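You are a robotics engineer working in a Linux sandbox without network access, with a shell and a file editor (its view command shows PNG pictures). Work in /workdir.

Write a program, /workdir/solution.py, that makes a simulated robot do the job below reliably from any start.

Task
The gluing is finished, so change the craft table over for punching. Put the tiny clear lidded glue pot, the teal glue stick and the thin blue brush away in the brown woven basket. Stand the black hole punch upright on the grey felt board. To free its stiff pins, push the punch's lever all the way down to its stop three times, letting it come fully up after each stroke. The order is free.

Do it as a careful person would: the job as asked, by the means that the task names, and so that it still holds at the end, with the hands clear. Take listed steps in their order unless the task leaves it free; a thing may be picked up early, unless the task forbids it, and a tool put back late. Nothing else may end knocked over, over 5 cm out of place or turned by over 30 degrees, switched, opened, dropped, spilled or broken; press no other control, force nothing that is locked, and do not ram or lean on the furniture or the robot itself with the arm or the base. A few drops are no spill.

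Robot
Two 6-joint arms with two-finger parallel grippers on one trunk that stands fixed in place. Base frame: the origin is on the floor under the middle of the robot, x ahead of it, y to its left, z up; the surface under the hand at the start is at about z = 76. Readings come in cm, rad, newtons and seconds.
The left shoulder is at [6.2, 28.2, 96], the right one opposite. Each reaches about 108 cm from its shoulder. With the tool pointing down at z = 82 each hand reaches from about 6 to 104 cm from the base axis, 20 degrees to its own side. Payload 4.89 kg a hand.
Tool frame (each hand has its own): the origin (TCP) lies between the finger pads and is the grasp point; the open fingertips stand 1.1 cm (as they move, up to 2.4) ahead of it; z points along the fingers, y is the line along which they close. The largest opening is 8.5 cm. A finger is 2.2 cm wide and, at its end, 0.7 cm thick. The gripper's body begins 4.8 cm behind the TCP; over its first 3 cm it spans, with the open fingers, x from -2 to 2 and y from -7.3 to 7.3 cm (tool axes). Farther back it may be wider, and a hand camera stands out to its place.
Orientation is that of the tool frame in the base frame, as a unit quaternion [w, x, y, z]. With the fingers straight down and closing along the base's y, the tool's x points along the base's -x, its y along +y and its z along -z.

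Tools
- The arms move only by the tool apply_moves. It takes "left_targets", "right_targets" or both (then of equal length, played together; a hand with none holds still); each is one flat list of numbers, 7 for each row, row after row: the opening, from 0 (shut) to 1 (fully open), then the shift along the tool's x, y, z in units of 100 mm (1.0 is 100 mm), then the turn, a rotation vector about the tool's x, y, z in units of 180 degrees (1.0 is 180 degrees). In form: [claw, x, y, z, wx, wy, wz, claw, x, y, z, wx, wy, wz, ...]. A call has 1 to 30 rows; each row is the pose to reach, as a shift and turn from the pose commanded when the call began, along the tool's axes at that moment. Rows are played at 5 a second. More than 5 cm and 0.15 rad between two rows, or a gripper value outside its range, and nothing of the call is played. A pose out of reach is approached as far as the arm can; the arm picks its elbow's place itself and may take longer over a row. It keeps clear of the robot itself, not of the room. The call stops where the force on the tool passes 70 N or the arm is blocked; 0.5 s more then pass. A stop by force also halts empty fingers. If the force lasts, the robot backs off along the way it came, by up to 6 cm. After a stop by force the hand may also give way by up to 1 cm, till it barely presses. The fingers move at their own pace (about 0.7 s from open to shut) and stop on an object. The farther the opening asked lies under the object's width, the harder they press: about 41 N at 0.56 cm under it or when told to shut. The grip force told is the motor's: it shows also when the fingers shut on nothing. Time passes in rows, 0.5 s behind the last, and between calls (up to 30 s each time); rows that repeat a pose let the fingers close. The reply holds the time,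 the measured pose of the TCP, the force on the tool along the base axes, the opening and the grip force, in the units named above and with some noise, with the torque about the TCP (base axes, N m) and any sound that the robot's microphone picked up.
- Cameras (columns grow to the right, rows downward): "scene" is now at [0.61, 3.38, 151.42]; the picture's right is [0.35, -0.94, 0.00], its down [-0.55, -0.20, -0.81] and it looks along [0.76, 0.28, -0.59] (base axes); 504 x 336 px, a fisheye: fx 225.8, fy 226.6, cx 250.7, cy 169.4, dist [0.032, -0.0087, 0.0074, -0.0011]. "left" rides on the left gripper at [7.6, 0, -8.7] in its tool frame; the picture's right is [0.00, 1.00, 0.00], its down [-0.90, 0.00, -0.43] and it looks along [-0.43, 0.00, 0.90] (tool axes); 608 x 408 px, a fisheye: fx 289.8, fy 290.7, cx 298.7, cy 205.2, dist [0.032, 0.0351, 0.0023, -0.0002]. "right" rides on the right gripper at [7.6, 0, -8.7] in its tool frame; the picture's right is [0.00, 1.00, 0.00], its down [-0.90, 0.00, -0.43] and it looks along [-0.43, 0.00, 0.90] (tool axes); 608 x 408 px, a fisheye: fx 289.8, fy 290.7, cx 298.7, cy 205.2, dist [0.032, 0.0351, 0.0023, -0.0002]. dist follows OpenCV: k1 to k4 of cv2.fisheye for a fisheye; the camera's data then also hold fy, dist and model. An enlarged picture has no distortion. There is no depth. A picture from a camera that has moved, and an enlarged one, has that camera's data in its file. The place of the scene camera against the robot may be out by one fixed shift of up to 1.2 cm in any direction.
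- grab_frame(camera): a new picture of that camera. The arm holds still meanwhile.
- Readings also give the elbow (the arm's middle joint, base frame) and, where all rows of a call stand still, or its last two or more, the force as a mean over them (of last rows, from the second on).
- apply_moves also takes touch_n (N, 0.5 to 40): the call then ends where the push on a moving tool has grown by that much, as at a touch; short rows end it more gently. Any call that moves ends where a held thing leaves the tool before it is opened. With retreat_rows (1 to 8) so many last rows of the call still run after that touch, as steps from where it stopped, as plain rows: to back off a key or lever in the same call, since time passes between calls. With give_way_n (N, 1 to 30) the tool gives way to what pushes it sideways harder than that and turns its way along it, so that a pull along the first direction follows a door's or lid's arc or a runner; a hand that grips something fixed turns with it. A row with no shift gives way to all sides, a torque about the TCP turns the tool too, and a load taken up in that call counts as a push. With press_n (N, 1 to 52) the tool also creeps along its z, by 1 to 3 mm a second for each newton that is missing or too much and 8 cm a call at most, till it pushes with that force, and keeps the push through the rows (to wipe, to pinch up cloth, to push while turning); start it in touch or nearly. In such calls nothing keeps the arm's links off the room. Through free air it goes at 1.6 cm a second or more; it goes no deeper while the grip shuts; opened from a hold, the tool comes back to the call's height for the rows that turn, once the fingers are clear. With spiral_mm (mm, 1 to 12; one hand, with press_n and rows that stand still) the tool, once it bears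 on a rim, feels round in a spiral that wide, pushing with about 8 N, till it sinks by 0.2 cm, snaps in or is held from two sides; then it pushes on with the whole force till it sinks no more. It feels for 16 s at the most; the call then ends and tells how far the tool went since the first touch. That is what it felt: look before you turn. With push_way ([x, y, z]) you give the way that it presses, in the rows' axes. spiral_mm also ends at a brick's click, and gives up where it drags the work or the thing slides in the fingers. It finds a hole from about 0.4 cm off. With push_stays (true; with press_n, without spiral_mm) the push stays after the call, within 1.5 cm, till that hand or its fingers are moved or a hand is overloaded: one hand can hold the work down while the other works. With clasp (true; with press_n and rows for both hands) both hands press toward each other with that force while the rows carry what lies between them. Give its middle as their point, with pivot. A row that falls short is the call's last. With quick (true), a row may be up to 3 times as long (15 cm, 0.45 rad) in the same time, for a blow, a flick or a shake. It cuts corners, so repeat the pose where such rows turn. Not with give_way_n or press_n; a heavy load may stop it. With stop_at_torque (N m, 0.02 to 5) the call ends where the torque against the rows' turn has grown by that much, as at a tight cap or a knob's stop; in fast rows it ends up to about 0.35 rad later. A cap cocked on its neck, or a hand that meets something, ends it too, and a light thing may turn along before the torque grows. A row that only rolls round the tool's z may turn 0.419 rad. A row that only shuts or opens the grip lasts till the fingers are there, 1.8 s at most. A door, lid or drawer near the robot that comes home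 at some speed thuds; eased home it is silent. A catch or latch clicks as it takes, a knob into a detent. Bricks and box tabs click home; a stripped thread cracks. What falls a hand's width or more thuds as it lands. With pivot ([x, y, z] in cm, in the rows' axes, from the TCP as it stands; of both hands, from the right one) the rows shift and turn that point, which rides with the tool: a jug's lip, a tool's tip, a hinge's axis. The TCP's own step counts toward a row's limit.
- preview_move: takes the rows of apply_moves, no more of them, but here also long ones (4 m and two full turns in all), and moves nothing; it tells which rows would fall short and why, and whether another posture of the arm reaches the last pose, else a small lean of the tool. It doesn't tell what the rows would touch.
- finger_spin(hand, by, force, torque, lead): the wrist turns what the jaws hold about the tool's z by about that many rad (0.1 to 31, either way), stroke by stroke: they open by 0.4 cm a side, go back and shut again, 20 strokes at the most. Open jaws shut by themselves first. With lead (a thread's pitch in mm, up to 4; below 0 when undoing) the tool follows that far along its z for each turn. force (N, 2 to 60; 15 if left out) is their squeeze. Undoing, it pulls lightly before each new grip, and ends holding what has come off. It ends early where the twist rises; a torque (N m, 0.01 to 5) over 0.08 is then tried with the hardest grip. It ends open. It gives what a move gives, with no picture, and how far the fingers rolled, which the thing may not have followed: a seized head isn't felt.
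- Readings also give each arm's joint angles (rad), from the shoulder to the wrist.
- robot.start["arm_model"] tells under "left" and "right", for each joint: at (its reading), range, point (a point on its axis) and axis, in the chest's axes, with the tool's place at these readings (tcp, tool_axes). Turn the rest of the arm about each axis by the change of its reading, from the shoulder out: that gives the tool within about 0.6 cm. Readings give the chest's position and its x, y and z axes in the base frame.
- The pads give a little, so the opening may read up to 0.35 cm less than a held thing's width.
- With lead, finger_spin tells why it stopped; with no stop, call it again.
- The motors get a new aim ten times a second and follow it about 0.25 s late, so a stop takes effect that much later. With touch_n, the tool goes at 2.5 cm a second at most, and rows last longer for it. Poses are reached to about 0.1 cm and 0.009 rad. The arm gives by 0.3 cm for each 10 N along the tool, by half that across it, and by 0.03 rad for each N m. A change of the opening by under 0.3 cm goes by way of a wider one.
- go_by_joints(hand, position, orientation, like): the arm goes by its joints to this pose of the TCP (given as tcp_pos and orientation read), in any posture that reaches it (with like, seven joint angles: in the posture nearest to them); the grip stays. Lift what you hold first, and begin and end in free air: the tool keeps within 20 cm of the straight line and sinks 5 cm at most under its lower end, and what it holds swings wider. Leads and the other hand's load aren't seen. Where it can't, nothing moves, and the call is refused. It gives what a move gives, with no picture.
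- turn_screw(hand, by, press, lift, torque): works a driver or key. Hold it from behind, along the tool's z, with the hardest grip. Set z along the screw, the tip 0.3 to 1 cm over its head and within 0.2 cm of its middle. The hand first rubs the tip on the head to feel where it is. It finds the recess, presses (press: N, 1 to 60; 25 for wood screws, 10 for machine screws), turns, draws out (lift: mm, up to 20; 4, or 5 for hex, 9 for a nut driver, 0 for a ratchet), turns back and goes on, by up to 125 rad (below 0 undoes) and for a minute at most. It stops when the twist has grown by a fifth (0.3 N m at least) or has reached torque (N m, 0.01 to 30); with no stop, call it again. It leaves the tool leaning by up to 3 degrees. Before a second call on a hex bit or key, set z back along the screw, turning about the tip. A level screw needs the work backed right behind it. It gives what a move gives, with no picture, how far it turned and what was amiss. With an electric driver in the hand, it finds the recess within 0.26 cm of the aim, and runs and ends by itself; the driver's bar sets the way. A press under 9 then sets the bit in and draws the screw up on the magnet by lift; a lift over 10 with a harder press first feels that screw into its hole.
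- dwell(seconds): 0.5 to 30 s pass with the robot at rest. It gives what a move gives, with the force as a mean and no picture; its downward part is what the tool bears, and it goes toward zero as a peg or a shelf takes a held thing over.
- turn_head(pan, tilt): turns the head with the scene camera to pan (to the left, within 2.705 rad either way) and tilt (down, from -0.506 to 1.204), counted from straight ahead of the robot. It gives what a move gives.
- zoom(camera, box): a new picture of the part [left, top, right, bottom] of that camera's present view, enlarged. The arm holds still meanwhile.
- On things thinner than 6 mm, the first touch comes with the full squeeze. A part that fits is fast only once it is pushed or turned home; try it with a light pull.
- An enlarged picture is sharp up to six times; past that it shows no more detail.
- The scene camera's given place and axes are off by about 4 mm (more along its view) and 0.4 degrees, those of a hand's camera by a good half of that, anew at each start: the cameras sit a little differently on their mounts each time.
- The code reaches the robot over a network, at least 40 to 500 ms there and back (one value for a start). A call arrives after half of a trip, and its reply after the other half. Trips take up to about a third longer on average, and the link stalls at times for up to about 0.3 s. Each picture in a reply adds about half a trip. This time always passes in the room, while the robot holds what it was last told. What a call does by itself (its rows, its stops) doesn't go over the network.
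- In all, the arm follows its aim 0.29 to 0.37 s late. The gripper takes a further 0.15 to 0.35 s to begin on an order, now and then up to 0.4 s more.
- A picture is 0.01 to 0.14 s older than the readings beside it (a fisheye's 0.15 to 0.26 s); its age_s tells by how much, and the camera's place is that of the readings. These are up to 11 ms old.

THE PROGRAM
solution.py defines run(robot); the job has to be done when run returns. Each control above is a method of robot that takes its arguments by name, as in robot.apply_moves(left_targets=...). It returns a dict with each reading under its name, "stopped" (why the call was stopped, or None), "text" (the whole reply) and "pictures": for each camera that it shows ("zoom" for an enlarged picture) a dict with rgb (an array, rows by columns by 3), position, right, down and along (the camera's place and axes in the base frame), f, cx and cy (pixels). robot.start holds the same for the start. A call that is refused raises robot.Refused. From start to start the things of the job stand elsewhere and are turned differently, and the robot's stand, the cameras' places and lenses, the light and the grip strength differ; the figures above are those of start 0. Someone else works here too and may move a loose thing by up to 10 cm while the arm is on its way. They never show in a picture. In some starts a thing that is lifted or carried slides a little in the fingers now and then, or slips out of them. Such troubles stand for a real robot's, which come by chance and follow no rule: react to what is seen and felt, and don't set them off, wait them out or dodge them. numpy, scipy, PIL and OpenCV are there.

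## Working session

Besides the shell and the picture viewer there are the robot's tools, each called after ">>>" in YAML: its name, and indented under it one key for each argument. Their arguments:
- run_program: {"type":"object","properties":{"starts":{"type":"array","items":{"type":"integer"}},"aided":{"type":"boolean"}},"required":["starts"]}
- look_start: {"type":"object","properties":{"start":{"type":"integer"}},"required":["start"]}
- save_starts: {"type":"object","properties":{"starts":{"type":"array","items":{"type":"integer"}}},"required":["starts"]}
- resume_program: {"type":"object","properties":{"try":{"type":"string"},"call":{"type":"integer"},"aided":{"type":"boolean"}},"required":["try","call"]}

Start 0 reads:
clock: 0.0
left_tcp_pos: [54.34, 29.14, 118.53]
left_orientation: [0.0, 0.0, 1.0, 0.0]
left_force: [0.5, 0.3, 0.5]
left_wrist_torque: [-0.01, 0.04, -0.02]
left_gripper_width: 8.52
left_finger_force: 0.0
left_joint angles: [-0.012, -0.017, 0.0, 1.48, 1.463, 1.571, -0.012]
left_elbow: [5.0, 41.24, 138.37]
right_tcp_pos: [53.99, -15.06, 114.4]
right_orientation: [0.0, 0.0, 1.0, 0.0]
right_force: [0.0, 0.0, 0.1]
right_wrist_torque: [0.0, 0.0, 0.0]
right_gripper_width: 8.52
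right_finger_force: 0.1
right_joint angles: [0.265, 0.098, 0.0, 1.464, 1.562, 1.571, 0.265]
right_elbow: [9.97, -40.03, 138.33]
chest position: [0.01, 0.01, 96.0]
chest axes: [[1.0, 0.0, 0.0], [0.0, 1.0, 0.0], [0.0, 0.0, 1.0]]
head pan, tilt: [0.353, 0.632]
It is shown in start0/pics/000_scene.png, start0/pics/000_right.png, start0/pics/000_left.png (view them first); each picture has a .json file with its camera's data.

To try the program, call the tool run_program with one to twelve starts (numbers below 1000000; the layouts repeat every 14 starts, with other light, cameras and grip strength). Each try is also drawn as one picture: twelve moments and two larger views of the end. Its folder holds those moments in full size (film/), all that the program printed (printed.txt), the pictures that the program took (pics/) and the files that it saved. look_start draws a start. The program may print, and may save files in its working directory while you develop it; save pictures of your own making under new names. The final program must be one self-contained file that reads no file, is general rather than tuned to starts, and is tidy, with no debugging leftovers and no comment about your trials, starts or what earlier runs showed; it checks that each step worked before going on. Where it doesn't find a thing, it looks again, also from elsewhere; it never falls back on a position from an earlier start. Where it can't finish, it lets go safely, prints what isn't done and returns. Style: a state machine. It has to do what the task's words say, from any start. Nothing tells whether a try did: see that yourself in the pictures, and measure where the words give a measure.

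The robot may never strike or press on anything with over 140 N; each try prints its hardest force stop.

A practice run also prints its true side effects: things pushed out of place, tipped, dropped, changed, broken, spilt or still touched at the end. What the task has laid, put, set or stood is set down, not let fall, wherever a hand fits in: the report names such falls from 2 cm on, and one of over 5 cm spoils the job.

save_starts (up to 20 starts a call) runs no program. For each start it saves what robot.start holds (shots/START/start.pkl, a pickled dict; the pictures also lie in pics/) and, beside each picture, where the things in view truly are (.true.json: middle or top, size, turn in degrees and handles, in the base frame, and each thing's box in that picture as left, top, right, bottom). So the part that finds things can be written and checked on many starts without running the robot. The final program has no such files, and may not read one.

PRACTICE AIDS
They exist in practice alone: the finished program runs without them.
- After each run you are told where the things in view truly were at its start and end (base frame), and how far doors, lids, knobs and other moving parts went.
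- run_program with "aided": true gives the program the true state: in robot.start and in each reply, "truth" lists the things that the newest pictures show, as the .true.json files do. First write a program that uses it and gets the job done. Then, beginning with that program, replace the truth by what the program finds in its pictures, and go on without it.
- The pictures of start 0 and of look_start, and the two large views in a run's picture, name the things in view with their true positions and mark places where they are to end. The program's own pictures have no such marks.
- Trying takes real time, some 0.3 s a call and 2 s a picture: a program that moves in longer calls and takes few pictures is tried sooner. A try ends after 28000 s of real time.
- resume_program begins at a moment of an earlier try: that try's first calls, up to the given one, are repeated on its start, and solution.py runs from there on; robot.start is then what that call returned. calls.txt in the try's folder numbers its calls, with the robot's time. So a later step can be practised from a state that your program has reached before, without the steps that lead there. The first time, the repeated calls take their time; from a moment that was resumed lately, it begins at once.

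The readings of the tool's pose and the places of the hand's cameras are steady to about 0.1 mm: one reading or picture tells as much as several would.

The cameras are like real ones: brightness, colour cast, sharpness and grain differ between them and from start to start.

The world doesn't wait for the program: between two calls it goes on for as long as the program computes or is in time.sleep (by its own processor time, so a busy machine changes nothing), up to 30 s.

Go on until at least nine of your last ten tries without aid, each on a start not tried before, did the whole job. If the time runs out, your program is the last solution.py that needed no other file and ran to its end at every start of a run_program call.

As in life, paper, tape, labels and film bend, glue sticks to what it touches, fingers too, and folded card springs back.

```bash
cd /workdir; ls -laR . | head -50; cat start0/pics/*.json; nproc; free -g; python3 -c "import cv2, scipy, numpy; print(cv2.__version__, scipy.__version__, numpy.__version__)"; python3 --version; pip list 2>/dev/null
```

```text
.:
total 16
drwxr-xr-x  4 agent agent 4096 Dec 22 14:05 .
drwxr-xr-x 22 root  root  4096 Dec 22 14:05 ..
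drwxr-xr-x  2 agent agent 4096 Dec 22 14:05 pics
drwxr-xr-x  3 agent agent 4096 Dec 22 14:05 start0

./pics:
total 8
drwxr-xr-x 2 agent agent 4096 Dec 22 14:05 .
drwxr-xr-x 4 agent agent 4096 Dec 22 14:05 ..

./start0:
total 12
drwxr-xr-x 3 agent agent 4096 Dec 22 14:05 .
drwxr-xr-x 4 agent agent 4096 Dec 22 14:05 ..
drwxr-xr-x 2 agent agent 4096 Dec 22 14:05 pics

./start0/pics:
total 1084
drwxr-xr-x 2 agent agent   4096 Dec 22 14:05 .
drwxr-xr-x 3 agent agent   4096 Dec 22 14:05 ..
-rw-r--r-- 1 agent agent    269 Jan  1  1970 000_left.json
-rw-r--r-- 1 agent agent 405802 Jan  1  1970 000_left.png
-rw-r--r-- 1 agent agent    267 Jan  1  1970 000_right.json
-rw-r--r-- 1 agent agent 404039 Jan  1  1970 000_right.png
-rw-r--r-- 1 agent agent    269 Jan  1  1970 000_scene.json
-rw-r--r-- 1 agent agent 272533 Jan  1  1970 000_scene.png
{"position": [46.73, 29.22, 127.29], "right": [0.0015, 1.0, -0.0006], "down": [0.9027, -0.0011, 0.4302], "along": [0.4302, -0.0012, -0.9027], "f": 289.8, "cx": 298.7, "cy": 205.2, "fy": 290.7, "dist": [0.032, 0.0351, 0.0023, -0.0002], "model": "fisheye", "age_s": 0.24}{"position": [46.37, -15.07, 123.09], "right": [0.0012, 1.0, -0.0006], "down": [0.9028, -0.0008, 0.43], "along": [0.43, -0.0011, -0.9028], "f": 289.8, "cx": 298.7, "cy": 205.2, "fy": 290.7, "dist": [0.032, 0.0351, 0.0023, -0.0002], "model": "fisheye", "age_s": 0.241}{"position": [0.61, 3.38, 151.42], "right": [0.3452, -0.9385, 0.0], "down": [-0.5544, -0.2039, -0.8069], "along": [0.7573, 0.2785, -0.5907], "f": 225.8, "cx": 250.7, "cy": 169.4, "fy": 226.6, "dist": [0.032, -0.0087, 0.0074, -0.0011], "model": "fisheye", "age_s": 0.24}2
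               total        used        free      shared  buff/cache   available
Mem:               3           0           3           0           0           3
Swap:              0           0           0
4.12.0 1.16.1 2.3.5
Python 3.13.15
```

View /workdir/start0/pics/000_scene.png

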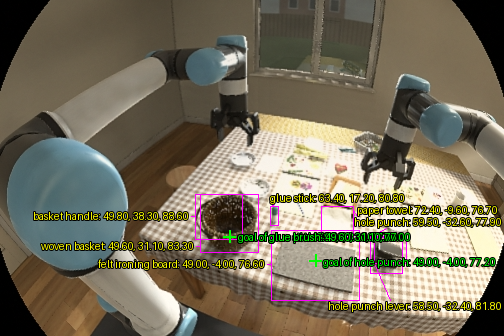

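View /workdir/start0/pics/000_left.png

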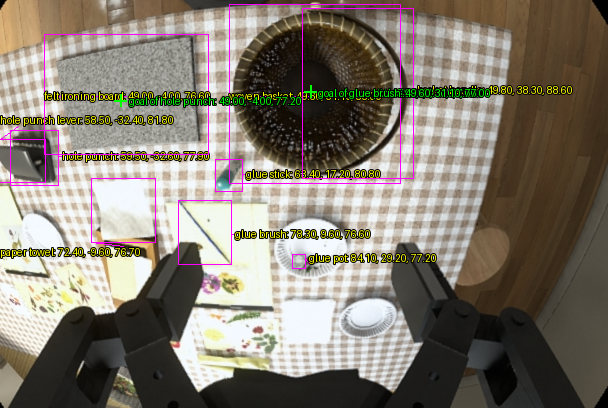

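View /workdir/start0/pics/000_right.png

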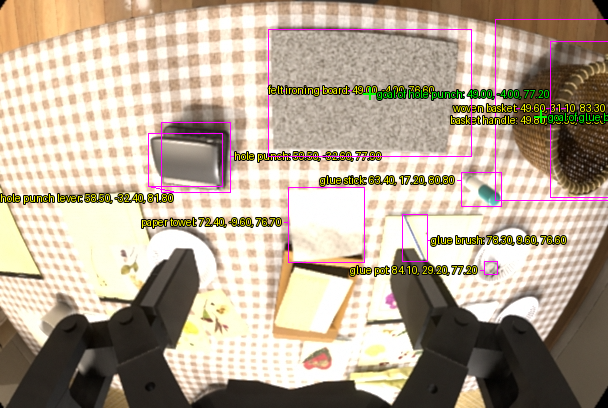

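>>> save_starts:
  starts: [0,1,2,3,4,5,6,7,8,9,10,11,12,13]

```text
shots/0: start.pkl, pics/000_scene.true.json, pics/000_right.true.json, pics/000_left.true.json
shots/1: start.pkl, pics/000_scene.true.json, pics/000_right.true.json, pics/000_left.true.json
shots/2: start.pkl, pics/000_scene.true.json, pics/000_right.true.json, pics/000_left.true.json
shots/3: start.pkl, pics/000_scene.true.json, pics/000_right.true.json, pics/000_left.true.json
shots/4: start.pkl, pics/000_scene.true.json, pics/000_right.true.json, pics/000_left.true.json
shots/5: start.pkl, pics/000_scene.true.json, pics/000_right.true.json, pics/000_left.true.json
shots/6: start.pkl, pics/000_scene.true.json, pics/000_right.true.json, pics/000_left.true.json
shots/7: start.pkl, pics/000_scene.true.json, pics/000_right.true.json, pics/000_left.true.json
shots/8: start.pkl, pics/000_scene.true.json, pics/000_right.true.json, pics/000_left.true.json
shots/9: start.pkl, pics/000_scene.true.json, pics/000_right.true.json, pics/000_left.true.json
shots/10: start.pkl, pics/000_scene.true.json, pics/000_right.true.json, pics/000_left.true.json
shots/11: start.pkl, pics/000_scene.true.json, pics/000_right.true.json, pics/000_left.true.json
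shots/12: start.pkl, pics/000_scene.true.json, pics/000_right.true.json, pics/000_left.true.json
shots/13: start.pkl, pics/000_scene.true.json, pics/000_right.true.json, pics/000_left.true.json
```

```bash
cd /workdir; ls -R shots/0; cat shots/0/pics/000_left.true.json; echo; python3 -c "
import pickle
d=pickle.load(open('shots/0/start.pkl','rb'))
for k,v in d.items():
    if k=='pictures':
        for c,p in v.items(): print(c,{a:(b.shape if a=='rgb' else b) for a,b in p.items()})
    else: print(k,repr(v))
"
```

```text
shots/0:
pics
start.pkl

shots/0/pics:
000_left.json
000_left.png
000_left.true.json
000_right.json
000_right.png
000_right.true.json
000_scene.json
000_scene.png
000_scene.true.json
{"time_s": 0.0, "things": [{"name": "glue stick", "centre": [63.4, 17.2, 80.8], "size": [2.5, 2.4, 9.7], "yaw": 177.0, "tilt": 0, "foot_top_z": [76.0, 85.7], "box": [215, 159, 242, 191]}, {"name": "woven basket", "centre": [49.6, 31.1, 83.3], "size": [23.6, 20.5, 14.6], "yaw": -3.0, "tilt": 0, "foot_top_z": [76.0, 90.6], "box": [229, 4, 400, 183]}, {"name": "glue pot", "centre": [84.1, 29.2, 77.2], "size": [2.2, 2.1, 2.1], "yaw": -178.0, "tilt": 2, "foot_top_z": [76.1, 78.3], "box": [292, 254, 305, 268]}, {"name": "glue brush", "centre": [78.3, 9.6, 76.6], "size": [18.6, 0.5, 0.6], "yaw": 32.0, "tilt": 30, "foot_top_z": [76.2, 77.1], "box": [178, 200, 231, 264]}, {"name": "hole punch", "centre": [59.5, -32.6, 77.9], "size": [11.5, 10.5, 3.8], "yaw": -99.0, "tilt": 0, "foot_top_z": [76.0, 79.8], "box": [10, 130, 58, 185]}, {"name": "felt ironing board", "top": [49.0, -4.0, 77.2], "size": [28.0, 17.6], "yaw": -90.0}, {"name": "hole punch lever", "centre": [58.5, -32.4, 81.8], "handles": [[55.9, -32.0, 83.2]], "moves": "turns", "axis": [-0.15, -0.99, 0.0], "pivot": [62.4, -33.0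, 79.4], "now": -0.0, "shut_open": [0.0, 16.0], "box": [-9, 139, 45, 182]}, {"name": "basket handle", "centre": [49.8, 38.3, 88.6], "handles": [[49.9, 43.8, 87.9]], "moves": "turns", "axis": [-1.0, 0.02, 0.0], "pivot": [49.6, 31.1, 89.5], "now": 97.0, "shut_open": [-97.0, 97.0], "box": [302, 8, 413, 178]}, {"name": "felt ironing board", "centre": [49.0, -4.0, 76.6], "size": [30.0, 19.0, 1.2], "yaw": -90.0, "tilt": 0, "foot_top_z": [76.0, 77.2], "box": [44, 34, 208, 154]}, {"name": "paper towel", "centre": [72.4, -9.6, 76.7], "corners": [[66.3, -16.8, 76.2], [79.0, -15.8, 79.2], [78.7, -2.5, 77.3], [65.4, -3.4, 76.2]], "top_z": 79.2, "own_corners": [[78.7, -2.5, 77.3], [65.4, -3.4, 76.2], [66.3, -16.8, 76.2], [79.0, -15.8, 79.2]], "lies_open": 0.98, "box": [91, 178, 155, 242]}]}
stopped None
text 'clock: 0.0\nleft_tcp_pos: [54.34, 29.14, 118.53]\nleft_orientation: [0.0, 0.0, 1.0, 0.0]\nleft_force: [0.5, 0.3, 0.5]\nleft_wrist_torque: [-0.01, 0.04, -0.02]\nleft_gripper_width: 8.52\nleft_finger_force: 0.0\nleft_joint angles: [-0.012, -0.017, 0.0, 1.48, 1.463, 1.571, -0.012]\nleft_elbow: [5.0, 41.24, 138.37]\nright_tcp_pos: [53.99, -15.06, 114.4]\nright_orientation: [0.0, 0.0, 1.0, 0.0]\nright_force: [0.0, 0.0, 0.1]\nright_wrist_torque: [0.0, 0.0, 0.0]\nright_gripper_width: 8.52\nright_finger_force: 0.1\nright_joint angles: [0.265, 0.098, 0.0, 1.464, 1.562, 1.571, 0.265]\nright_elbow: [9.97, -40.03, 138.33]\nchest position: [0.01, 0.01, 96.0]\nchest axes: [[1.0, 0.0, 0.0], [0.0, 1.0, 0.0], [0.0, 0.0, 1.0]]\nhead pan, tilt: [0.353, 0.632]'
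clock 0.0
left_tcp_pos [54.34, 29.14, 118.53]
left_orientation [0.0, 0.0, 1.0, 0.0]
left_force [0.5, 0.3, 0.5]
left_wrist_torque [-0.01, 0.04, -0.02]
left_gripper_width 8.52
left_finger_force 0.0
left_joint angles [-0.012, -0.017, 0.0, 1.48, 1.463, 1.571, -0.012]
left_elbow [5.0, 41.24, 138.37]
right_tcp_pos [53.99, -15.06, 114.4]
right_orientation [0.0, 0.0, 1.0, 0.0]
right_force [0.0, 0.0, 0.1]
right_wrist_torque [0.0, 0.0, 0.0]
right_gripper_width 8.52
right_finger_force 0.1
right_joint angles [0.265, 0.098, 0.0, 1.464, 1.562, 1.571, 0.265]
right_elbow [9.97, -40.03, 138.33]
chest position [0.01, 0.01, 96.0]
chest axes [[1.0, 0.0, 0.0], [0.0, 1.0, 0.0], [0.0, 0.0, 1.0]]
head pan, tilt [0.353, 0.632]
scene {'position': array([  0.61,   3.38, 151.42]), 'right': array([ 0.3452, -0.9385,  0.    ]), 'down': array([-0.5544, -0.2039, -0.8069]), 'along': array([ 0.7573,  0.2785, -0.5907]), 'f': 225.8, 'cx': 250.7, 'cy': 169.4, 'fy': 226.6, 'dist': array([ 0.032 , -0.0087,  0.0074, -0.0011]), 'model': 'fisheye', 'age_s': 0.24, 'rgb': (336, 504, 3)}
right {'position': array([ 46.37, -15.07, 123.09]), 'right': array([ 1.2e-03,  1.0e+00, -6.0e-04]), 'down': array([ 9.028e-01, -8.000e-04,  4.300e-01]), 'along': array([ 0.43  , -0.0011, -0.9028]), 'f': 289.8, 'cx': 298.7, 'cy': 205.2, 'fy': 290.7, 'dist': array([ 0.032 ,  0.0351,  0.0023, -0.0002]), 'model': 'fisheye', 'age_s': 0.241, 'rgb': (408, 608, 3)}
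left {'position': array([ 46.73,  29.22, 127.29]), 'right': array([ 1.5e-03,  1.0e+00, -6.0e-04]), 'down': array([ 0.9027, -0.0011,  0.4302]), 'along': array([ 0.4302, -0.0012, -0.9027]), 'f': 289.8, 'cx': 298.7, 'cy': 205.2, 'fy': 290.7, 'dist': array([ 0.032 ,  0.0351,  0.0023, -0.0002]), 'model': 'fisheye', 'age_s': 0.24, 'rgb': (408, 608, 3)}
arm_model {'left': {'at': [-0.01152, -0.01833, 0.0, 1.48021, 1.46206, 1.5708, -0.01152], 'range': [[-2.96706, 2.96706], [-1.65806, 1.95477], [0.0, 0.0], [0.03491, 2.86234], [-1.15192, 4.76475], [-2.96706, 2.96706], [-3.05433, 3.05433]], 'point': [[6.0, 42.0, 0.0], [6.16, 28.2, 0.0], [6.16, 28.2, 0.0], [5.23, 41.29, 42.49], [44.2, 41.74, 46.75], [44.34, 29.04, 46.75], [54.34, 29.15, 36.75]], 'axis': [[0.0, 0.0, -1.0], [-0.0115, 0.9999, 0.0], [0.0, 0.0, 0.0], [-0.0115, 0.9999, 0.0], [0.0115, -0.9999, 0.0], [0.9999, 0.0115, 0.0001], [-0.0001, 0.0, 1.0]], 'slides': [False, False, False, False, False, False, False], 'tcp': [54.35, 29.15, 22.55], 'tool_axes': [[-1.0, 0.0, -0.0001], [0.0, 1.0, 0.0], [0.0001, 0.0, -1.0]]}, 'right': {'at': [0.26546, 0.09861, 0.0, 1.46398, 1.56259, 1.5708, 0.26546], 'range': [[-2.96706, 2.96706], [-1.65806, 1.95477], [0.0, 0.0], [0.03491, 2.86234], [-1.15192, 4.76475], [-2.96706, 2.96706], [-3.05433, 3.05433]], 'point': [[6.0, -42.0, 0.0], [2.38, -28.68, 0.0], [2.38, -28.68, 0.0], [9.85, -40.23, 42.29], [47.68, -29.94, 42.62], [44.35, -17.69, 42.62], [53.99, -15.07, 32.62]], 'axis': [[0.0, 0.0, 1.0], [-0.2623, 0.965, 0.0], [0.0, 0.0, 0.0], [-0.2623, 0.965, 0.0], [0.2623, -0.965, 0.0], [-0.965, -0.2623, 0.0], [0.0, 0.0, -1.0]], 'slides': [False, False, False, False, False, False, False], 'tcp': [53.99, -15.07, 18.41], 'tool_axes': [[-1.0, 0.0, 0.0], [0.0, 1.0, 0.0], [0.0, 0.0, -1.0]]}}
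```

```bash
cd /workdir; mkdir -p dev; cat > dev/summ.py <<'E'
import json,pickle,sys
for s in map(int,sys.argv[1:]):
    d=pickle.load(open(f'shots/{s}/start.pkl','rb'))
    print('==',s,d['left_tcp_pos'],d['right_tcp_pos'],d['head pan, tilt'], d['left_orientation'], d['chest position'])
    seen={}
    for c in ['scene','left','right']:
        for t in json.load(open(f'shots/{s}/pics/000_{c}.true.json'))['things']:
            k=(t['name'],'top' in t)
            seen.setdefault(k,[t,[]])[1].append(c[0])
    for k,(t,cs) in sorted(seen.items()):
        if k[1]: continue
        print('  ',''.join(cs),{a:b for a,b in t.items() if a not in('box','corners','own_corners','moves')})
E
python3 dev/summ.py 0 1 2 3 4 5 6 7 8 9 10 11 12 13 | sed "s/'//g"
```

```text
== 0 [54.34, 29.14, 118.53] [53.99, -15.06, 114.4] [0.353, 0.632] [0.0, 0.0, 1.0, 0.0] [0.01, 0.01, 96.0]
   slr {name: basket handle, centre: [49.8, 38.3, 88.6], handles: [[49.9, 43.8, 87.9]], axis: [-1.0, 0.02, 0.0], pivot: [49.6, 31.1, 89.5], now: 97.0, shut_open: [-97.0, 97.0]}
   slr {name: felt ironing board, centre: [49.0, -4.0, 76.6], size: [30.0, 19.0, 1.2], yaw: -90.0, tilt: 0, foot_top_z: [76.0, 77.2]}
   slr {name: glue brush, centre: [78.3, 9.6, 76.6], size: [18.6, 0.5, 0.6], yaw: 32.0, tilt: 30, foot_top_z: [76.2, 77.1]}
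   slr {name: glue pot, centre: [84.1, 29.2, 77.2], size: [2.2, 2.1, 2.1], yaw: -178.0, tilt: 2, foot_top_z: [76.1, 78.3]}
   slr {name: glue stick, centre: [63.4, 17.2, 80.8], size: [2.5, 2.4, 9.7], yaw: 177.0, tilt: 0, foot_top_z: [76.0, 85.7]}
   slr {name: hole punch, centre: [59.5, -32.6, 77.9], size: [11.5, 10.5, 3.8], yaw: -99.0, tilt: 0, foot_top_z: [76.0, 79.8]}
   slr {name: hole punch lever, centre: [58.5, -32.4, 81.8], handles: [[55.9, -32.0, 83.2]], axis: [-0.15, -0.99, 0.0], pivot: [62.4, -33.0, 79.4], now: -0.0, shut_open: [0.0, 16.0]}
   slr {name: paper towel, centre: [72.4, -9.6, 76.7], top_z: 79.2, lies_open: 0.98}
   slr {name: woven basket, centre: [49.6, 31.1, 83.3], size: [23.6, 20.5, 14.6], yaw: -3.0, tilt: 0, foot_top_z: [76.0, 90.6]}
== 1 [54.47, 13.29, 115.81] [51.43, -22.28, 121.44] [-0.274, 1.201] [0.0, 0.0, 1.0, 0.0] [-0.01, -0.01, 95.99]
   slr {name: basket handle, centre: [37.3, 27.6, 88.6], handles: [[31.9, 26.7, 87.9]], axis: [0.15, -0.99, 0.0], pivot: [44.4, 28.7, 89.5], now: 97.0, shut_open: [-97.0, 97.0]}
   slr {name: felt ironing board, centre: [49.0, -4.0, 76.6], size: [30.0, 19.0, 1.2], yaw: -90.0, tilt: 0, foot_top_z: [76.0, 77.2]}
   slr {name: glue brush, centre: [78.4, 9.5, 76.6], size: [18.6, 0.5, 0.6], yaw: 32.0, tilt: 30, foot_top_z: [76.2, 77.1]}
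   slr {name: glue pot, centre: [84.1, 29.2, 77.2], size: [2.2, 2.1, 2.1], yaw: -178.0, tilt: 2, foot_top_z: [76.1, 78.3]}
   slr {name: glue stick, centre: [64.4, 2.1, 80.8], size: [2.5, 2.4, 9.7], yaw: -117.0, tilt: 0, foot_top_z: [76.0, 85.7]}
   slr {name: hole punch, centre: [38.8, -45.9, 77.9], size: [11.5, 10.5, 3.8], yaw: 107.0, tilt: 0, foot_top_z: [76.0, 79.8]}
   slr {name: hole punch lever, centre: [39.8, -45.6, 81.8], handles: [[42.3, -44.8, 83.2]], axis: [-0.3, 0.95, 0.0], pivot: [36.0, -46.8, 79.4], now: -0.0, shut_open: [0.0, 16.0]}
   slr {name: woven basket, centre: [44.4, 28.7, 83.3], size: [23.6, 20.5, 14.6], yaw: 97.0, tilt: 0, foot_top_z: [76.0, 90.6]}
== 2 [46.14, 11.05, 117.53] [50.3, -24.75, 118.16] [0.169, 1.189] [0.0, 0.0, 1.0, 0.0] [-0.01, -0.02, 95.99]
   slr {name: basket handle, centre: [57.2, 35.7, 88.6], handles: [[53.1, 39.3, 87.9]], axis: [-0.66, -0.75, 0.0], pivot: [62.6, 30.9, 89.5], now: 97.0, shut_open: [-97.0, 97.0]}
   slr {name: glue brush, centre: [88.3, 4.5, 76.6], size: [18.6, 0.5, 0.6], yaw: 32.0, tilt: 30, foot_top_z: [76.2, 77.1]}
   slr {name: glue pot, centre: [94.1, 24.2, 77.2], size: [2.2, 2.1, 2.1], yaw: -178.0, tilt: 2, foot_top_z: [76.1, 78.3]}
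   slr {name: glue stick, centre: [74.2, 10.0, 80.8], size: [2.5, 2.4, 9.7], yaw: 42.0, tilt: 0, foot_top_z: [76.0, 85.7]}
   slr {name: hole punch, centre: [56.0, -51.6, 77.9], size: [11.5, 10.5, 3.8], yaw: 80.0, tilt: 0, foot_top_z: [76.0, 79.8]}
   slr {name: hole punch lever, centre: [57.0, -51.8, 81.8], handles: [[59.6, -52.3, 83.2]], axis: [0.17, 0.99, 0.0], pivot: [53.1, -51.1, 79.4], now: -0.0, shut_open: [0.0, 16.0]}
   slr {name: woven basket, centre: [62.6, 30.9, 83.3], size: [23.6, 20.5, 14.6], yaw: 47.0, tilt: 0, foot_top_z: [76.0, 90.6]}
== 3 [45.83, 12.22, 122.49] [57.56, -42.75, 120.51] [0.028, 0.653] [0.0, 0.0, 1.0, 0.0] [0.02, -0.02, 96.0]
   slr {name: basket handle, centre: [55.5, 34.7, 88.6], handles: [[55.7, 40.2, 87.9]], axis: [-1.0, 0.04, 0.0], pivot: [55.2, 27.5, 89.5], now: 97.0, shut_open: [-97.0, 97.0]}
   slr {name: glue brush, centre: [78.3, 4.5, 76.6], size: [18.6, 0.5, 0.6], yaw: 32.0, tilt: 30, foot_top_z: [76.2, 77.1]}
   slr {name: glue pot, centre: [84.1, 24.2, 77.2], size: [2.2, 2.1, 2.1], yaw: -178.0, tilt: 2, foot_top_z: [76.1, 78.3]}
   slr {name: glue stick, centre: [64.0, -0.8, 80.8], size: [2.5, 2.4, 9.7], yaw: -175.0, tilt: 0, foot_top_z: [76.0, 85.7]}
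   slr {name: hole punch, centre: [49.4, -59.9, 77.9], size: [11.5, 10.5, 3.8], yaw: 157.0, tilt: 0, foot_top_z: [76.0, 79.8]}
   slr {name: hole punch lever, centre: [49.8, -59.0, 81.8], handles: [[50.8, -56.5, 83.2]], axis: [-0.92, 0.39, 0.0], pivot: [48.3, -62.6, 79.4], now: -0.0, shut_open: [0.0, 16.0]}
   slr {name: woven basket, centre: [55.2, 27.5, 83.3], size: [23.6, 20.5, 14.6], yaw: -4.0, tilt: 0, foot_top_z: [76.0, 90.6]}
== 4 [51.58, 21.94, 114.02] [57.38, -31.08, 117.22] [-0.176, 0.646] [0.0, 0.0, 1.0, 0.0] [-0.01, 0.0, 96.0]
   slr {name: basket handle, centre: [62.8, 40.0, 88.6], handles: [[62.6, 45.5, 87.9]], axis: [-1.0, -0.05, 0.0], pivot: [63.2, 32.8, 89.5], now: 97.0, shut_open: [-97.0, 97.0]}
   slr {name: glue brush, centre: [83.4, 9.5, 76.6], size: [18.6, 0.5, 0.6], yaw: 32.0, tilt: 30, foot_top_z: [76.2, 77.1]}
   slr {name: glue pot, centre: [89.1, 29.2, 77.2], size: [2.2, 2.1, 2.1], yaw: -178.0, tilt: 2, foot_top_z: [76.1, 78.3]}
   slr {name: glue stick, centre: [68.1, 0.0, 80.8], size: [2.5, 2.4, 9.7], yaw: 143.0, tilt: 0, foot_top_z: [76.0, 85.7]}
   slr {name: hole punch, centre: [49.7, -51.4, 77.9], size: [11.5, 10.5, 3.8], yaw: 69.0, tilt: 0, foot_top_z: [76.0, 79.8]}
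   slr {name: hole punch lever, centre: [50.6, -51.8, 81.8], handles: [[53.1, -52.8, 83.2]], axis: [0.37, 0.93, 0.0], pivot: [47.0, -50.4, 79.4], now: -0.0, shut_open: [0.0, 16.0]}
   slr {name: woven basket, centre: [63.2, 32.8, 83.3], size: [23.6, 20.5, 14.6], yaw: 1.0, tilt: 0, foot_top_z: [76.0, 90.6]}
== 5 [51.9, 21.15, 120.01] [52.26, -20.31, 121.13] [0.325, 1.141] [0.0, 0.0, 1.0, 0.0] [0.0, -0.01, 95.99]
   slr {name: basket handle, centre: [48.3, 34.9, 88.6], handles: [[44.9, 30.7, 87.9]], axis: [0.78, -0.63, 0.0], pivot: [52.8, 40.6, 89.5], now: 97.0, shut_open: [-97.0, 97.0]}
   slr {name: glue brush, centre: [83.4, 14.5, 76.6], size: [18.6, 0.5, 0.6], yaw: 32.0, tilt: 30, foot_top_z: [76.2, 77.1]}
   slr {name: glue pot, centre: [89.1, 34.2, 77.2], size: [2.2, 2.1, 2.1], yaw: -178.0, tilt: 2, foot_top_z: [76.1, 78.3]}
   slr {name: glue stick, centre: [67.3, 13.6, 80.8], size: [2.5, 2.4, 9.7], yaw: -70.0, tilt: 0, foot_top_z: [76.0, 85.7]}
   slr {name: hole punch, centre: [47.1, -46.0, 77.9], size: [11.5, 10.5, 3.8], yaw: -145.0, tilt: 0, foot_top_z: [76.0, 79.8]}
   slr {name: hole punch lever, centre: [46.5, -45.2, 81.8], handles: [[45.0, -43.0, 83.2]], axis: [-0.82, -0.57, 0.0], pivot: [48.7, -48.4, 79.4], now: -0.0, shut_open: [0.0, 16.0]}
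   slr {name: woven basket, centre: [52.8, 40.6, 83.3], size: [23.6, 20.5, 14.6], yaw: 140.0, tilt: 0, foot_top_z: [76.0, 90.6]}
== 6 [50.08, 25.17, 120.88] [50.19, -24.95, 120.23] [0.023, 0.737] [0.0, 0.0, 1.0, 0.0] [0.01, -0.01, 95.98]
   slr {name: basket handle, centre: [57.2, 22.8, 88.6], handles: [[57.3, 17.3, 87.9]], axis: [1.0, 0.03, 0.0], pivot: [57.0, 30.0, 89.5], now: 97.0, shut_open: [-97.0, 97.0]}
   slr {name: glue brush, centre: [83.4, 9.5, 76.6], size: [18.6, 0.5, 0.6], yaw: 32.0, tilt: 30, foot_top_z: [76.2, 77.1]}
   slr {name: glue pot, centre: [89.1, 29.2, 77.2], size: [2.2, 2.1, 2.1], yaw: -178.0, tilt: 2, foot_top_z: [76.1, 78.3]}
   slr {name: glue stick, centre: [47.2, 15.5, 80.8], size: [2.5, 2.4, 9.7], yaw: -114.0, tilt: 0, foot_top_z: [76.0, 85.7]}
   slr {name: hole punch, centre: [59.2, -41.5, 77.9], size: [11.5, 10.5, 3.8], yaw: 131.0, tilt: 0, foot_top_z: [76.0, 79.8]}
   slr {name: hole punch lever, centre: [60.0, -40.8, 81.8], handles: [[61.9, -39.1, 83.2]], axis: [-0.66, 0.75, 0.0], pivot: [57.0, -43.4, 79.4], now: -0.0, shut_open: [0.0, 16.0]}
   slr {name: woven basket, centre: [57.0, 30.0, 83.3], size: [23.6, 20.5, 14.6], yaw: 180.0, tilt: 0, foot_top_z: [76.0, 90.6]}
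== 7 [57.28, 31.55, 116.4] [46.2, -10.63, 121.19] [0.265, 1.033] [0.0, 0.0, 1.0, 0.0] [-0.01, 0.0, 96.01]
   slr {name: basket handle, centre: [58.1, 39.9, 88.6], handles: [[59.7, 45.1, 87.9]], axis: [-0.96, 0.29, 0.0], pivot: [56.0, 33.0, 89.5], now: 97.0, shut_open: [-97.0, 97.0]}
   slr {name: glue brush, centre: [83.4, 9.5, 76.6], size: [18.6, 0.5, 0.6], yaw: 32.0, tilt: 30, foot_top_z: [76.2, 77.1]}
   slr {name: glue pot, centre: [89.1, 29.2, 77.2], size: [2.2, 2.1, 2.1], yaw: -178.0, tilt: 2, foot_top_z: [76.1, 78.3]}
   slr {name: glue stick, centre: [73.8, 26.1, 80.8], size: [2.5, 2.4, 9.7], yaw: -177.0, tilt: 0, foot_top_z: [76.0, 85.7]}
   slr {name: hole punch, centre: [46.1, -28.2, 77.9], size: [11.5, 10.5, 3.8], yaw: -158.0, tilt: 0, foot_top_z: [76.0, 79.8]}
   slr {name: hole punch lever, centre: [45.7, -27.3, 81.8], handles: [[44.7, -24.8, 83.2]], axis: [-0.92, -0.38, 0.0], pivot: [47.2, -30.9, 79.4], now: -0.0, shut_open: [0.0, 16.0]}
   slr {name: woven basket, centre: [56.0, 33.0, 83.3], size: [23.6, 20.5, 14.6], yaw: -18.0, tilt: 0, foot_top_z: [76.0, 90.6]}
== 8 [53.3, 17.41, 115.65] [56.25, -32.91, 112.48] [-0.382, 1.175] [0.0, 0.0, 1.0, 0.0] [0.02, -0.01, 95.99]
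   slr {name: basket handle, centre: [47.1, 21.5, 88.6], handles: [[41.6, 21.8, 87.9]], axis: [-0.07, -1.0, 0.0], pivot: [54.3, 21.0, 89.5], now: 97.0, shut_open: [-97.0, 97.0]}
   slr {name: felt ironing board, centre: [54.0, -9.0, 76.6], size: [30.0, 19.0, 1.2], yaw: -90.0, tilt: 0, foot_top_z: [76.0, 77.2]}
   slr {name: glue brush, centre: [83.3, 4.5, 76.6], size: [18.6, 0.5, 0.6], yaw: 32.0, tilt: 30, foot_top_z: [76.2, 77.1]}
   slr {name: glue pot, centre: [89.1, 24.2, 77.2], size: [2.2, 2.1, 2.1], yaw: -178.0, tilt: 2, foot_top_z: [76.1, 78.3]}
   slr {name: glue stick, centre: [70.9, 2.6, 80.8], size: [2.5, 2.4, 9.7], yaw: -54.0, tilt: 0, foot_top_z: [76.0, 85.7]}
   slr {name: hole punch, centre: [55.9, -51.7, 77.9], size: [11.5, 10.5, 3.8], yaw: -108.0, tilt: 0, foot_top_z: [76.0, 79.8]}
   slr {name: hole punch lever, centre: [54.9, -51.4, 81.8], handles: [[52.4, -50.6, 83.2]], axis: [-0.3, -0.95, 0.0], pivot: [58.6, -52.6, 79.4], now: -0.0, shut_open: [0.0, 16.0]}
   slr {name: woven basket, centre: [54.3, 21.0, 83.3], size: [23.6, 20.5, 14.6], yaw: 85.0, tilt: 0, foot_top_z: [76.0, 90.6]}
== 9 [54.13, 14.53, 113.08] [55.38, -36.98, 120.33] [0.094, 0.721] [0.0, 0.0, 1.0, 0.0] [0.01, 0.02, 96.0]
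   slr {name: basket handle, centre: [50.1, 27.6, 88.6], handles: [[55.6, 27.5, 87.9]], axis: [0.02, 1.0, 0.0], pivot: [42.9, 27.7, 89.5], now: 97.0, shut_open: [-97.0, 97.0]}
   slr {name: felt ironing board, centre: [49.0, -9.0, 76.6], size: [30.0, 19.0, 1.2], yaw: -90.0, tilt: 0, foot_top_z: [76.0, 77.2]}
   slr {name: glue brush, centre: [78.3, 4.5, 76.6], size: [18.6, 0.5, 0.6], yaw: 32.0, tilt: 30, foot_top_z: [76.2, 77.1]}
   slr {name: glue pot, centre: [84.1, 24.2, 77.2], size: [2.2, 2.1, 2.1], yaw: -178.0, tilt: 2, foot_top_z: [76.1, 78.3]}
   slr {name: glue stick, centre: [45.5, 10.0, 80.8], size: [2.5, 2.4, 9.7], yaw: -72.0, tilt: 0, foot_top_z: [76.0, 85.7]}
   slr {name: hole punch, centre: [43.9, -54.9, 77.9], size: [11.5, 10.5, 3.8], yaw: 170.0, tilt: 0, foot_top_z: [76.0, 79.8]}
   slr {name: hole punch lever, centre: [44.1, -53.9, 81.8], handles: [[44.5, -51.3, 83.2]], axis: [-0.99, 0.17, 0.0], pivot: [43.4, -57.8, 79.4], now: -0.0, shut_open: [0.0, 16.0]}
   slr {name: woven basket, centre: [42.9, 27.7, 83.3], size: [23.6, 20.5, 14.6], yaw: -93.0, tilt: 0, foot_top_z: [76.0, 90.6]}
== 10 [51.12, 22.99, 114.34] [51.37, -22.44, 114.76] [0.002, 0.534] [0.0, 0.001, 1.0, 0.0] [-0.01, 0.0, 96.01]
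   slr {name: basket handle, centre: [48.7, 28.6, 88.6], handles: [[45.4, 32.9, 87.9]], axis: [-0.79, -0.62, 0.0], pivot: [53.2, 22.9, 89.5], now: 97.0, shut_open: [-97.0, 97.0]}
   slr {name: felt ironing board, centre: [54.0, -9.0, 76.6], size: [30.0, 19.0, 1.2], yaw: -90.0, tilt: 0, foot_top_z: [76.0, 77.2]}
   slr {name: glue brush, centre: [83.3, 4.5, 76.6], size: [18.6, 0.5, 0.6], yaw: 32.0, tilt: 30, foot_top_z: [76.2, 77.1]}
   slr {name: glue pot, centre: [89.1, 24.2, 77.2], size: [2.2, 2.1, 2.1], yaw: -178.0, tilt: 2, foot_top_z: [76.1, 78.3]}
   slr {name: glue stick, centre: [72.4, 13.2, 80.8], size: [2.5, 2.4, 9.7], yaw: 123.0, tilt: 0, foot_top_z: [76.0, 85.7]}
   slr {name: hole punch, centre: [44.5, -39.0, 77.9], size: [11.5, 10.5, 3.8], yaw: 119.0, tilt: 0, foot_top_z: [76.0, 79.8]}
   slr {name: hole punch lever, centre: [45.4, -38.5, 81.8], handles: [[47.7, -37.3, 83.2]], axis: [-0.48, 0.88, 0.0], pivot: [41.9, -40.4, 79.4], now: -0.0, shut_open: [0.0, 16.0]}
   slr {name: woven basket, centre: [53.2, 22.9, 83.3], size: [23.6, 20.5, 14.6], yaw: 37.0, tilt: 0, foot_top_z: [76.0, 90.6]}
== 11 [45.71, 12.64, 119.94] [50.91, -23.46, 120.22] [-0.246, 0.819] [0.0, 0.0, 1.0, 0.0] [-0.01, 0.0, 95.99]
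   slr {name: basket handle, centre: [49.3, 35.4, 88.6], handles: [[50.1, 40.9, 87.9]], axis: [-0.99, 0.13, 0.0], pivot: [48.4, 28.3, 89.5], now: 97.0, shut_open: [-97.0, 97.0]}
   slr {name: glue brush, centre: [83.4, 9.5, 76.6], size: [18.6, 0.5, 0.6], yaw: 32.0, tilt: 30, foot_top_z: [76.2, 77.1]}
   slr {name: glue pot, centre: [89.1, 29.2, 77.2], size: [2.2, 2.1, 2.1], yaw: -178.0, tilt: 2, foot_top_z: [76.1, 78.3]}
   slr {name: glue stick, centre: [67.4, 1.7, 80.8], size: [2.5, 2.4, 9.7], yaw: -12.0, tilt: 0, foot_top_z: [76.0, 85.7]}
   slr {name: hole punch, centre: [47.1, -46.6, 77.9], size: [11.5, 10.5, 3.8], yaw: -61.0, tilt: 0, foot_top_z: [76.0, 79.8]}
   slr {name: hole punch lever, centre: [46.2, -47.1, 81.8], handles: [[43.9, -48.4, 83.2]], axis: [0.49, -0.87, 0.0], pivot: [49.6, -45.2, 79.4], now: -0.0, shut_open: [0.0, 16.0]}
   slr {name: woven basket, centre: [48.4, 28.3, 83.3], size: [23.6, 20.5, 14.6], yaw: -9.0, tilt: 0, foot_top_z: [76.0, 90.6]}
== 12 [60.75, 23.75, 114.6] [55.83, -27.14, 114.22] [-0.297, 0.724] [0.0, 0.0, 1.0, 0.0] [0.0, 0.01, 96.02]
   slr {name: basket handle, centre: [54.2, 34.4, 88.6], handles: [[54.8, 39.8, 87.9]], axis: [-0.99, 0.11, 0.0], pivot: [53.4, 27.2, 89.5], now: 97.0, shut_open: [-97.0, 97.0]}
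   slr {name: felt ironing board, centre: [49.0, -9.0, 76.6], size: [30.0, 19.0, 1.2], yaw: -90.0, tilt: 0, foot_top_z: [76.0, 77.2]}
   slr {name: glue brush, centre: [78.3, 4.5, 76.6], size: [18.6, 0.5, 0.6], yaw: 32.0, tilt: 30, foot_top_z: [76.2, 77.1]}
   slr {name: glue pot, centre: [84.1, 24.2, 77.2], size: [2.2, 2.1, 2.1], yaw: -178.0, tilt: 2, foot_top_z: [76.1, 78.3]}
   slr {name: glue pot lid, centre: [84.0, 24.2, 78.3], handles: [[82.8, 24.2, 78.3]], axis: [-0.03, 1.0, -0.03], pivot: [85.6, 24.3, 78.2], now: -0.0, shut_open: [0.0, 150.0]}
   slr {name: glue stick, centre: [61.5, 5.0, 80.8], size: [2.5, 2.4, 9.7], yaw: 18.0, tilt: 0, foot_top_z: [76.0, 85.7]}
   slr {name: hole punch, centre: [45.7, -50.1, 77.9], size: [11.5, 10.5, 3.8], yaw: 130.0, tilt: 0, foot_top_z: [76.0, 79.8]}
   slr {name: hole punch lever, centre: [46.5, -49.5, 81.8], handles: [[48.5, -47.8, 83.2]], axis: [-0.64, 0.77, 0.0], pivot: [43.5, -52.0, 79.4], now: -0.0, shut_open: [0.0, 16.0]}
   slr {name: paper plate, centre: [81.6, 26.7, 76.7], size: [15.3, 15.3, 1.3], yaw: 180.0, tilt: 0, foot_top_z: [76.0, 77.3]}
   slr {name: paper towel, centre: [72.4, -14.7, 76.7], top_z: 79.2, lies_open: 0.98}
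   slr {name: woven basket, centre: [53.4, 27.2, 83.3], size: [23.6, 20.5, 14.6], yaw: -8.0, tilt: 0, foot_top_z: [76.0, 90.6]}
== 13 [50.81, 23.68, 113.8] [54.5, -13.09, 113.06] [0.428, 1.009] [0.0, 0.0, 1.0, 0.0] [-0.01, 0.01, 96.0]
   slr {name: basket handle, centre: [53.6, 40.0, 88.6], handles: [[48.1, 40.2, 87.9]], axis: [-0.03, -1.0, 0.0], pivot: [60.8, 39.8, 89.5], now: 97.0, shut_open: [-97.0, 97.0]}
   slr {name: felt ironing board, centre: [54.0, 1.0, 76.6], size: [30.0, 19.0, 1.2], yaw: -90.0, tilt: 0, foot_top_z: [76.0, 77.2]}
   slr {name: glue brush, centre: [83.3, 14.6, 76.6], size: [18.6, 0.5, 0.6], yaw: 32.0, tilt: 30, foot_top_z: [76.2, 77.1]}
   slr {name: glue pot, centre: [89.1, 34.2, 77.2], size: [2.2, 2.1, 2.1], yaw: -178.0, tilt: 2, foot_top_z: [76.1, 78.3]}
   slr {name: glue stick, centre: [47.4, 21.8, 80.8], size: [2.5, 2.4, 9.7], yaw: -48.0, tilt: 0, foot_top_z: [76.0, 85.7]}
   slr {name: hole punch, centre: [56.9, -36.1, 77.9], size: [11.5, 10.5, 3.8], yaw: 132.0, tilt: 0, foot_top_z: [76.0, 79.8]}
   slr {name: hole punch lever, centre: [57.7, -35.4, 81.8], handles: [[59.6, -33.6, 83.2]], axis: [-0.67, 0.74, 0.0], pivot: [54.8, -38.0, 79.4], now: -0.0, shut_open: [0.0, 16.0]}
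   slr {name: paper towel, centre: [77.4, -4.6, 76.7], top_z: 79.2, lies_open: 0.98}
   slr {name: woven basket, centre: [60.8, 39.8, 83.3], size: [23.6, 20.5, 14.6], yaw: 87.0, tilt: 0, foot_top_z: [76.0, 90.6]}
```

```bash
cd /workdir; cat > dev/mont.py <<'E'
import pickle,sys,numpy as np,cv2
ss=list(map(int,sys.argv[2:]))
rows=[]
for s in ss:
    d=pickle.load(open(f'shots/{s}/start.pkl','rb'))
    ims=[d['pictures'][c]['rgb'] for c in ['scene','right','left']]
    ims[0]=cv2.resize(ims[0],(612,408))
    r=np.hstack(ims).copy()
    cv2.putText(r,str(s),(5,25),0,0.9,(255,255,0),2)
    rows.append(r)
cv2.imwrite(sys.argv[1],np.vstack(rows)[:,:,::-1])
E
python3 dev/mont.py dev/m0.png 0 1 2; python3 dev/mont.py dev/m1.png 3 4 5;python3 dev/mont.py dev/m2.png 6 7 8; python3 dev/mont.py dev/m3.png 9 10 11; python3 dev/mont.py dev/m4.png 12 13
```

```text
(no output)
```

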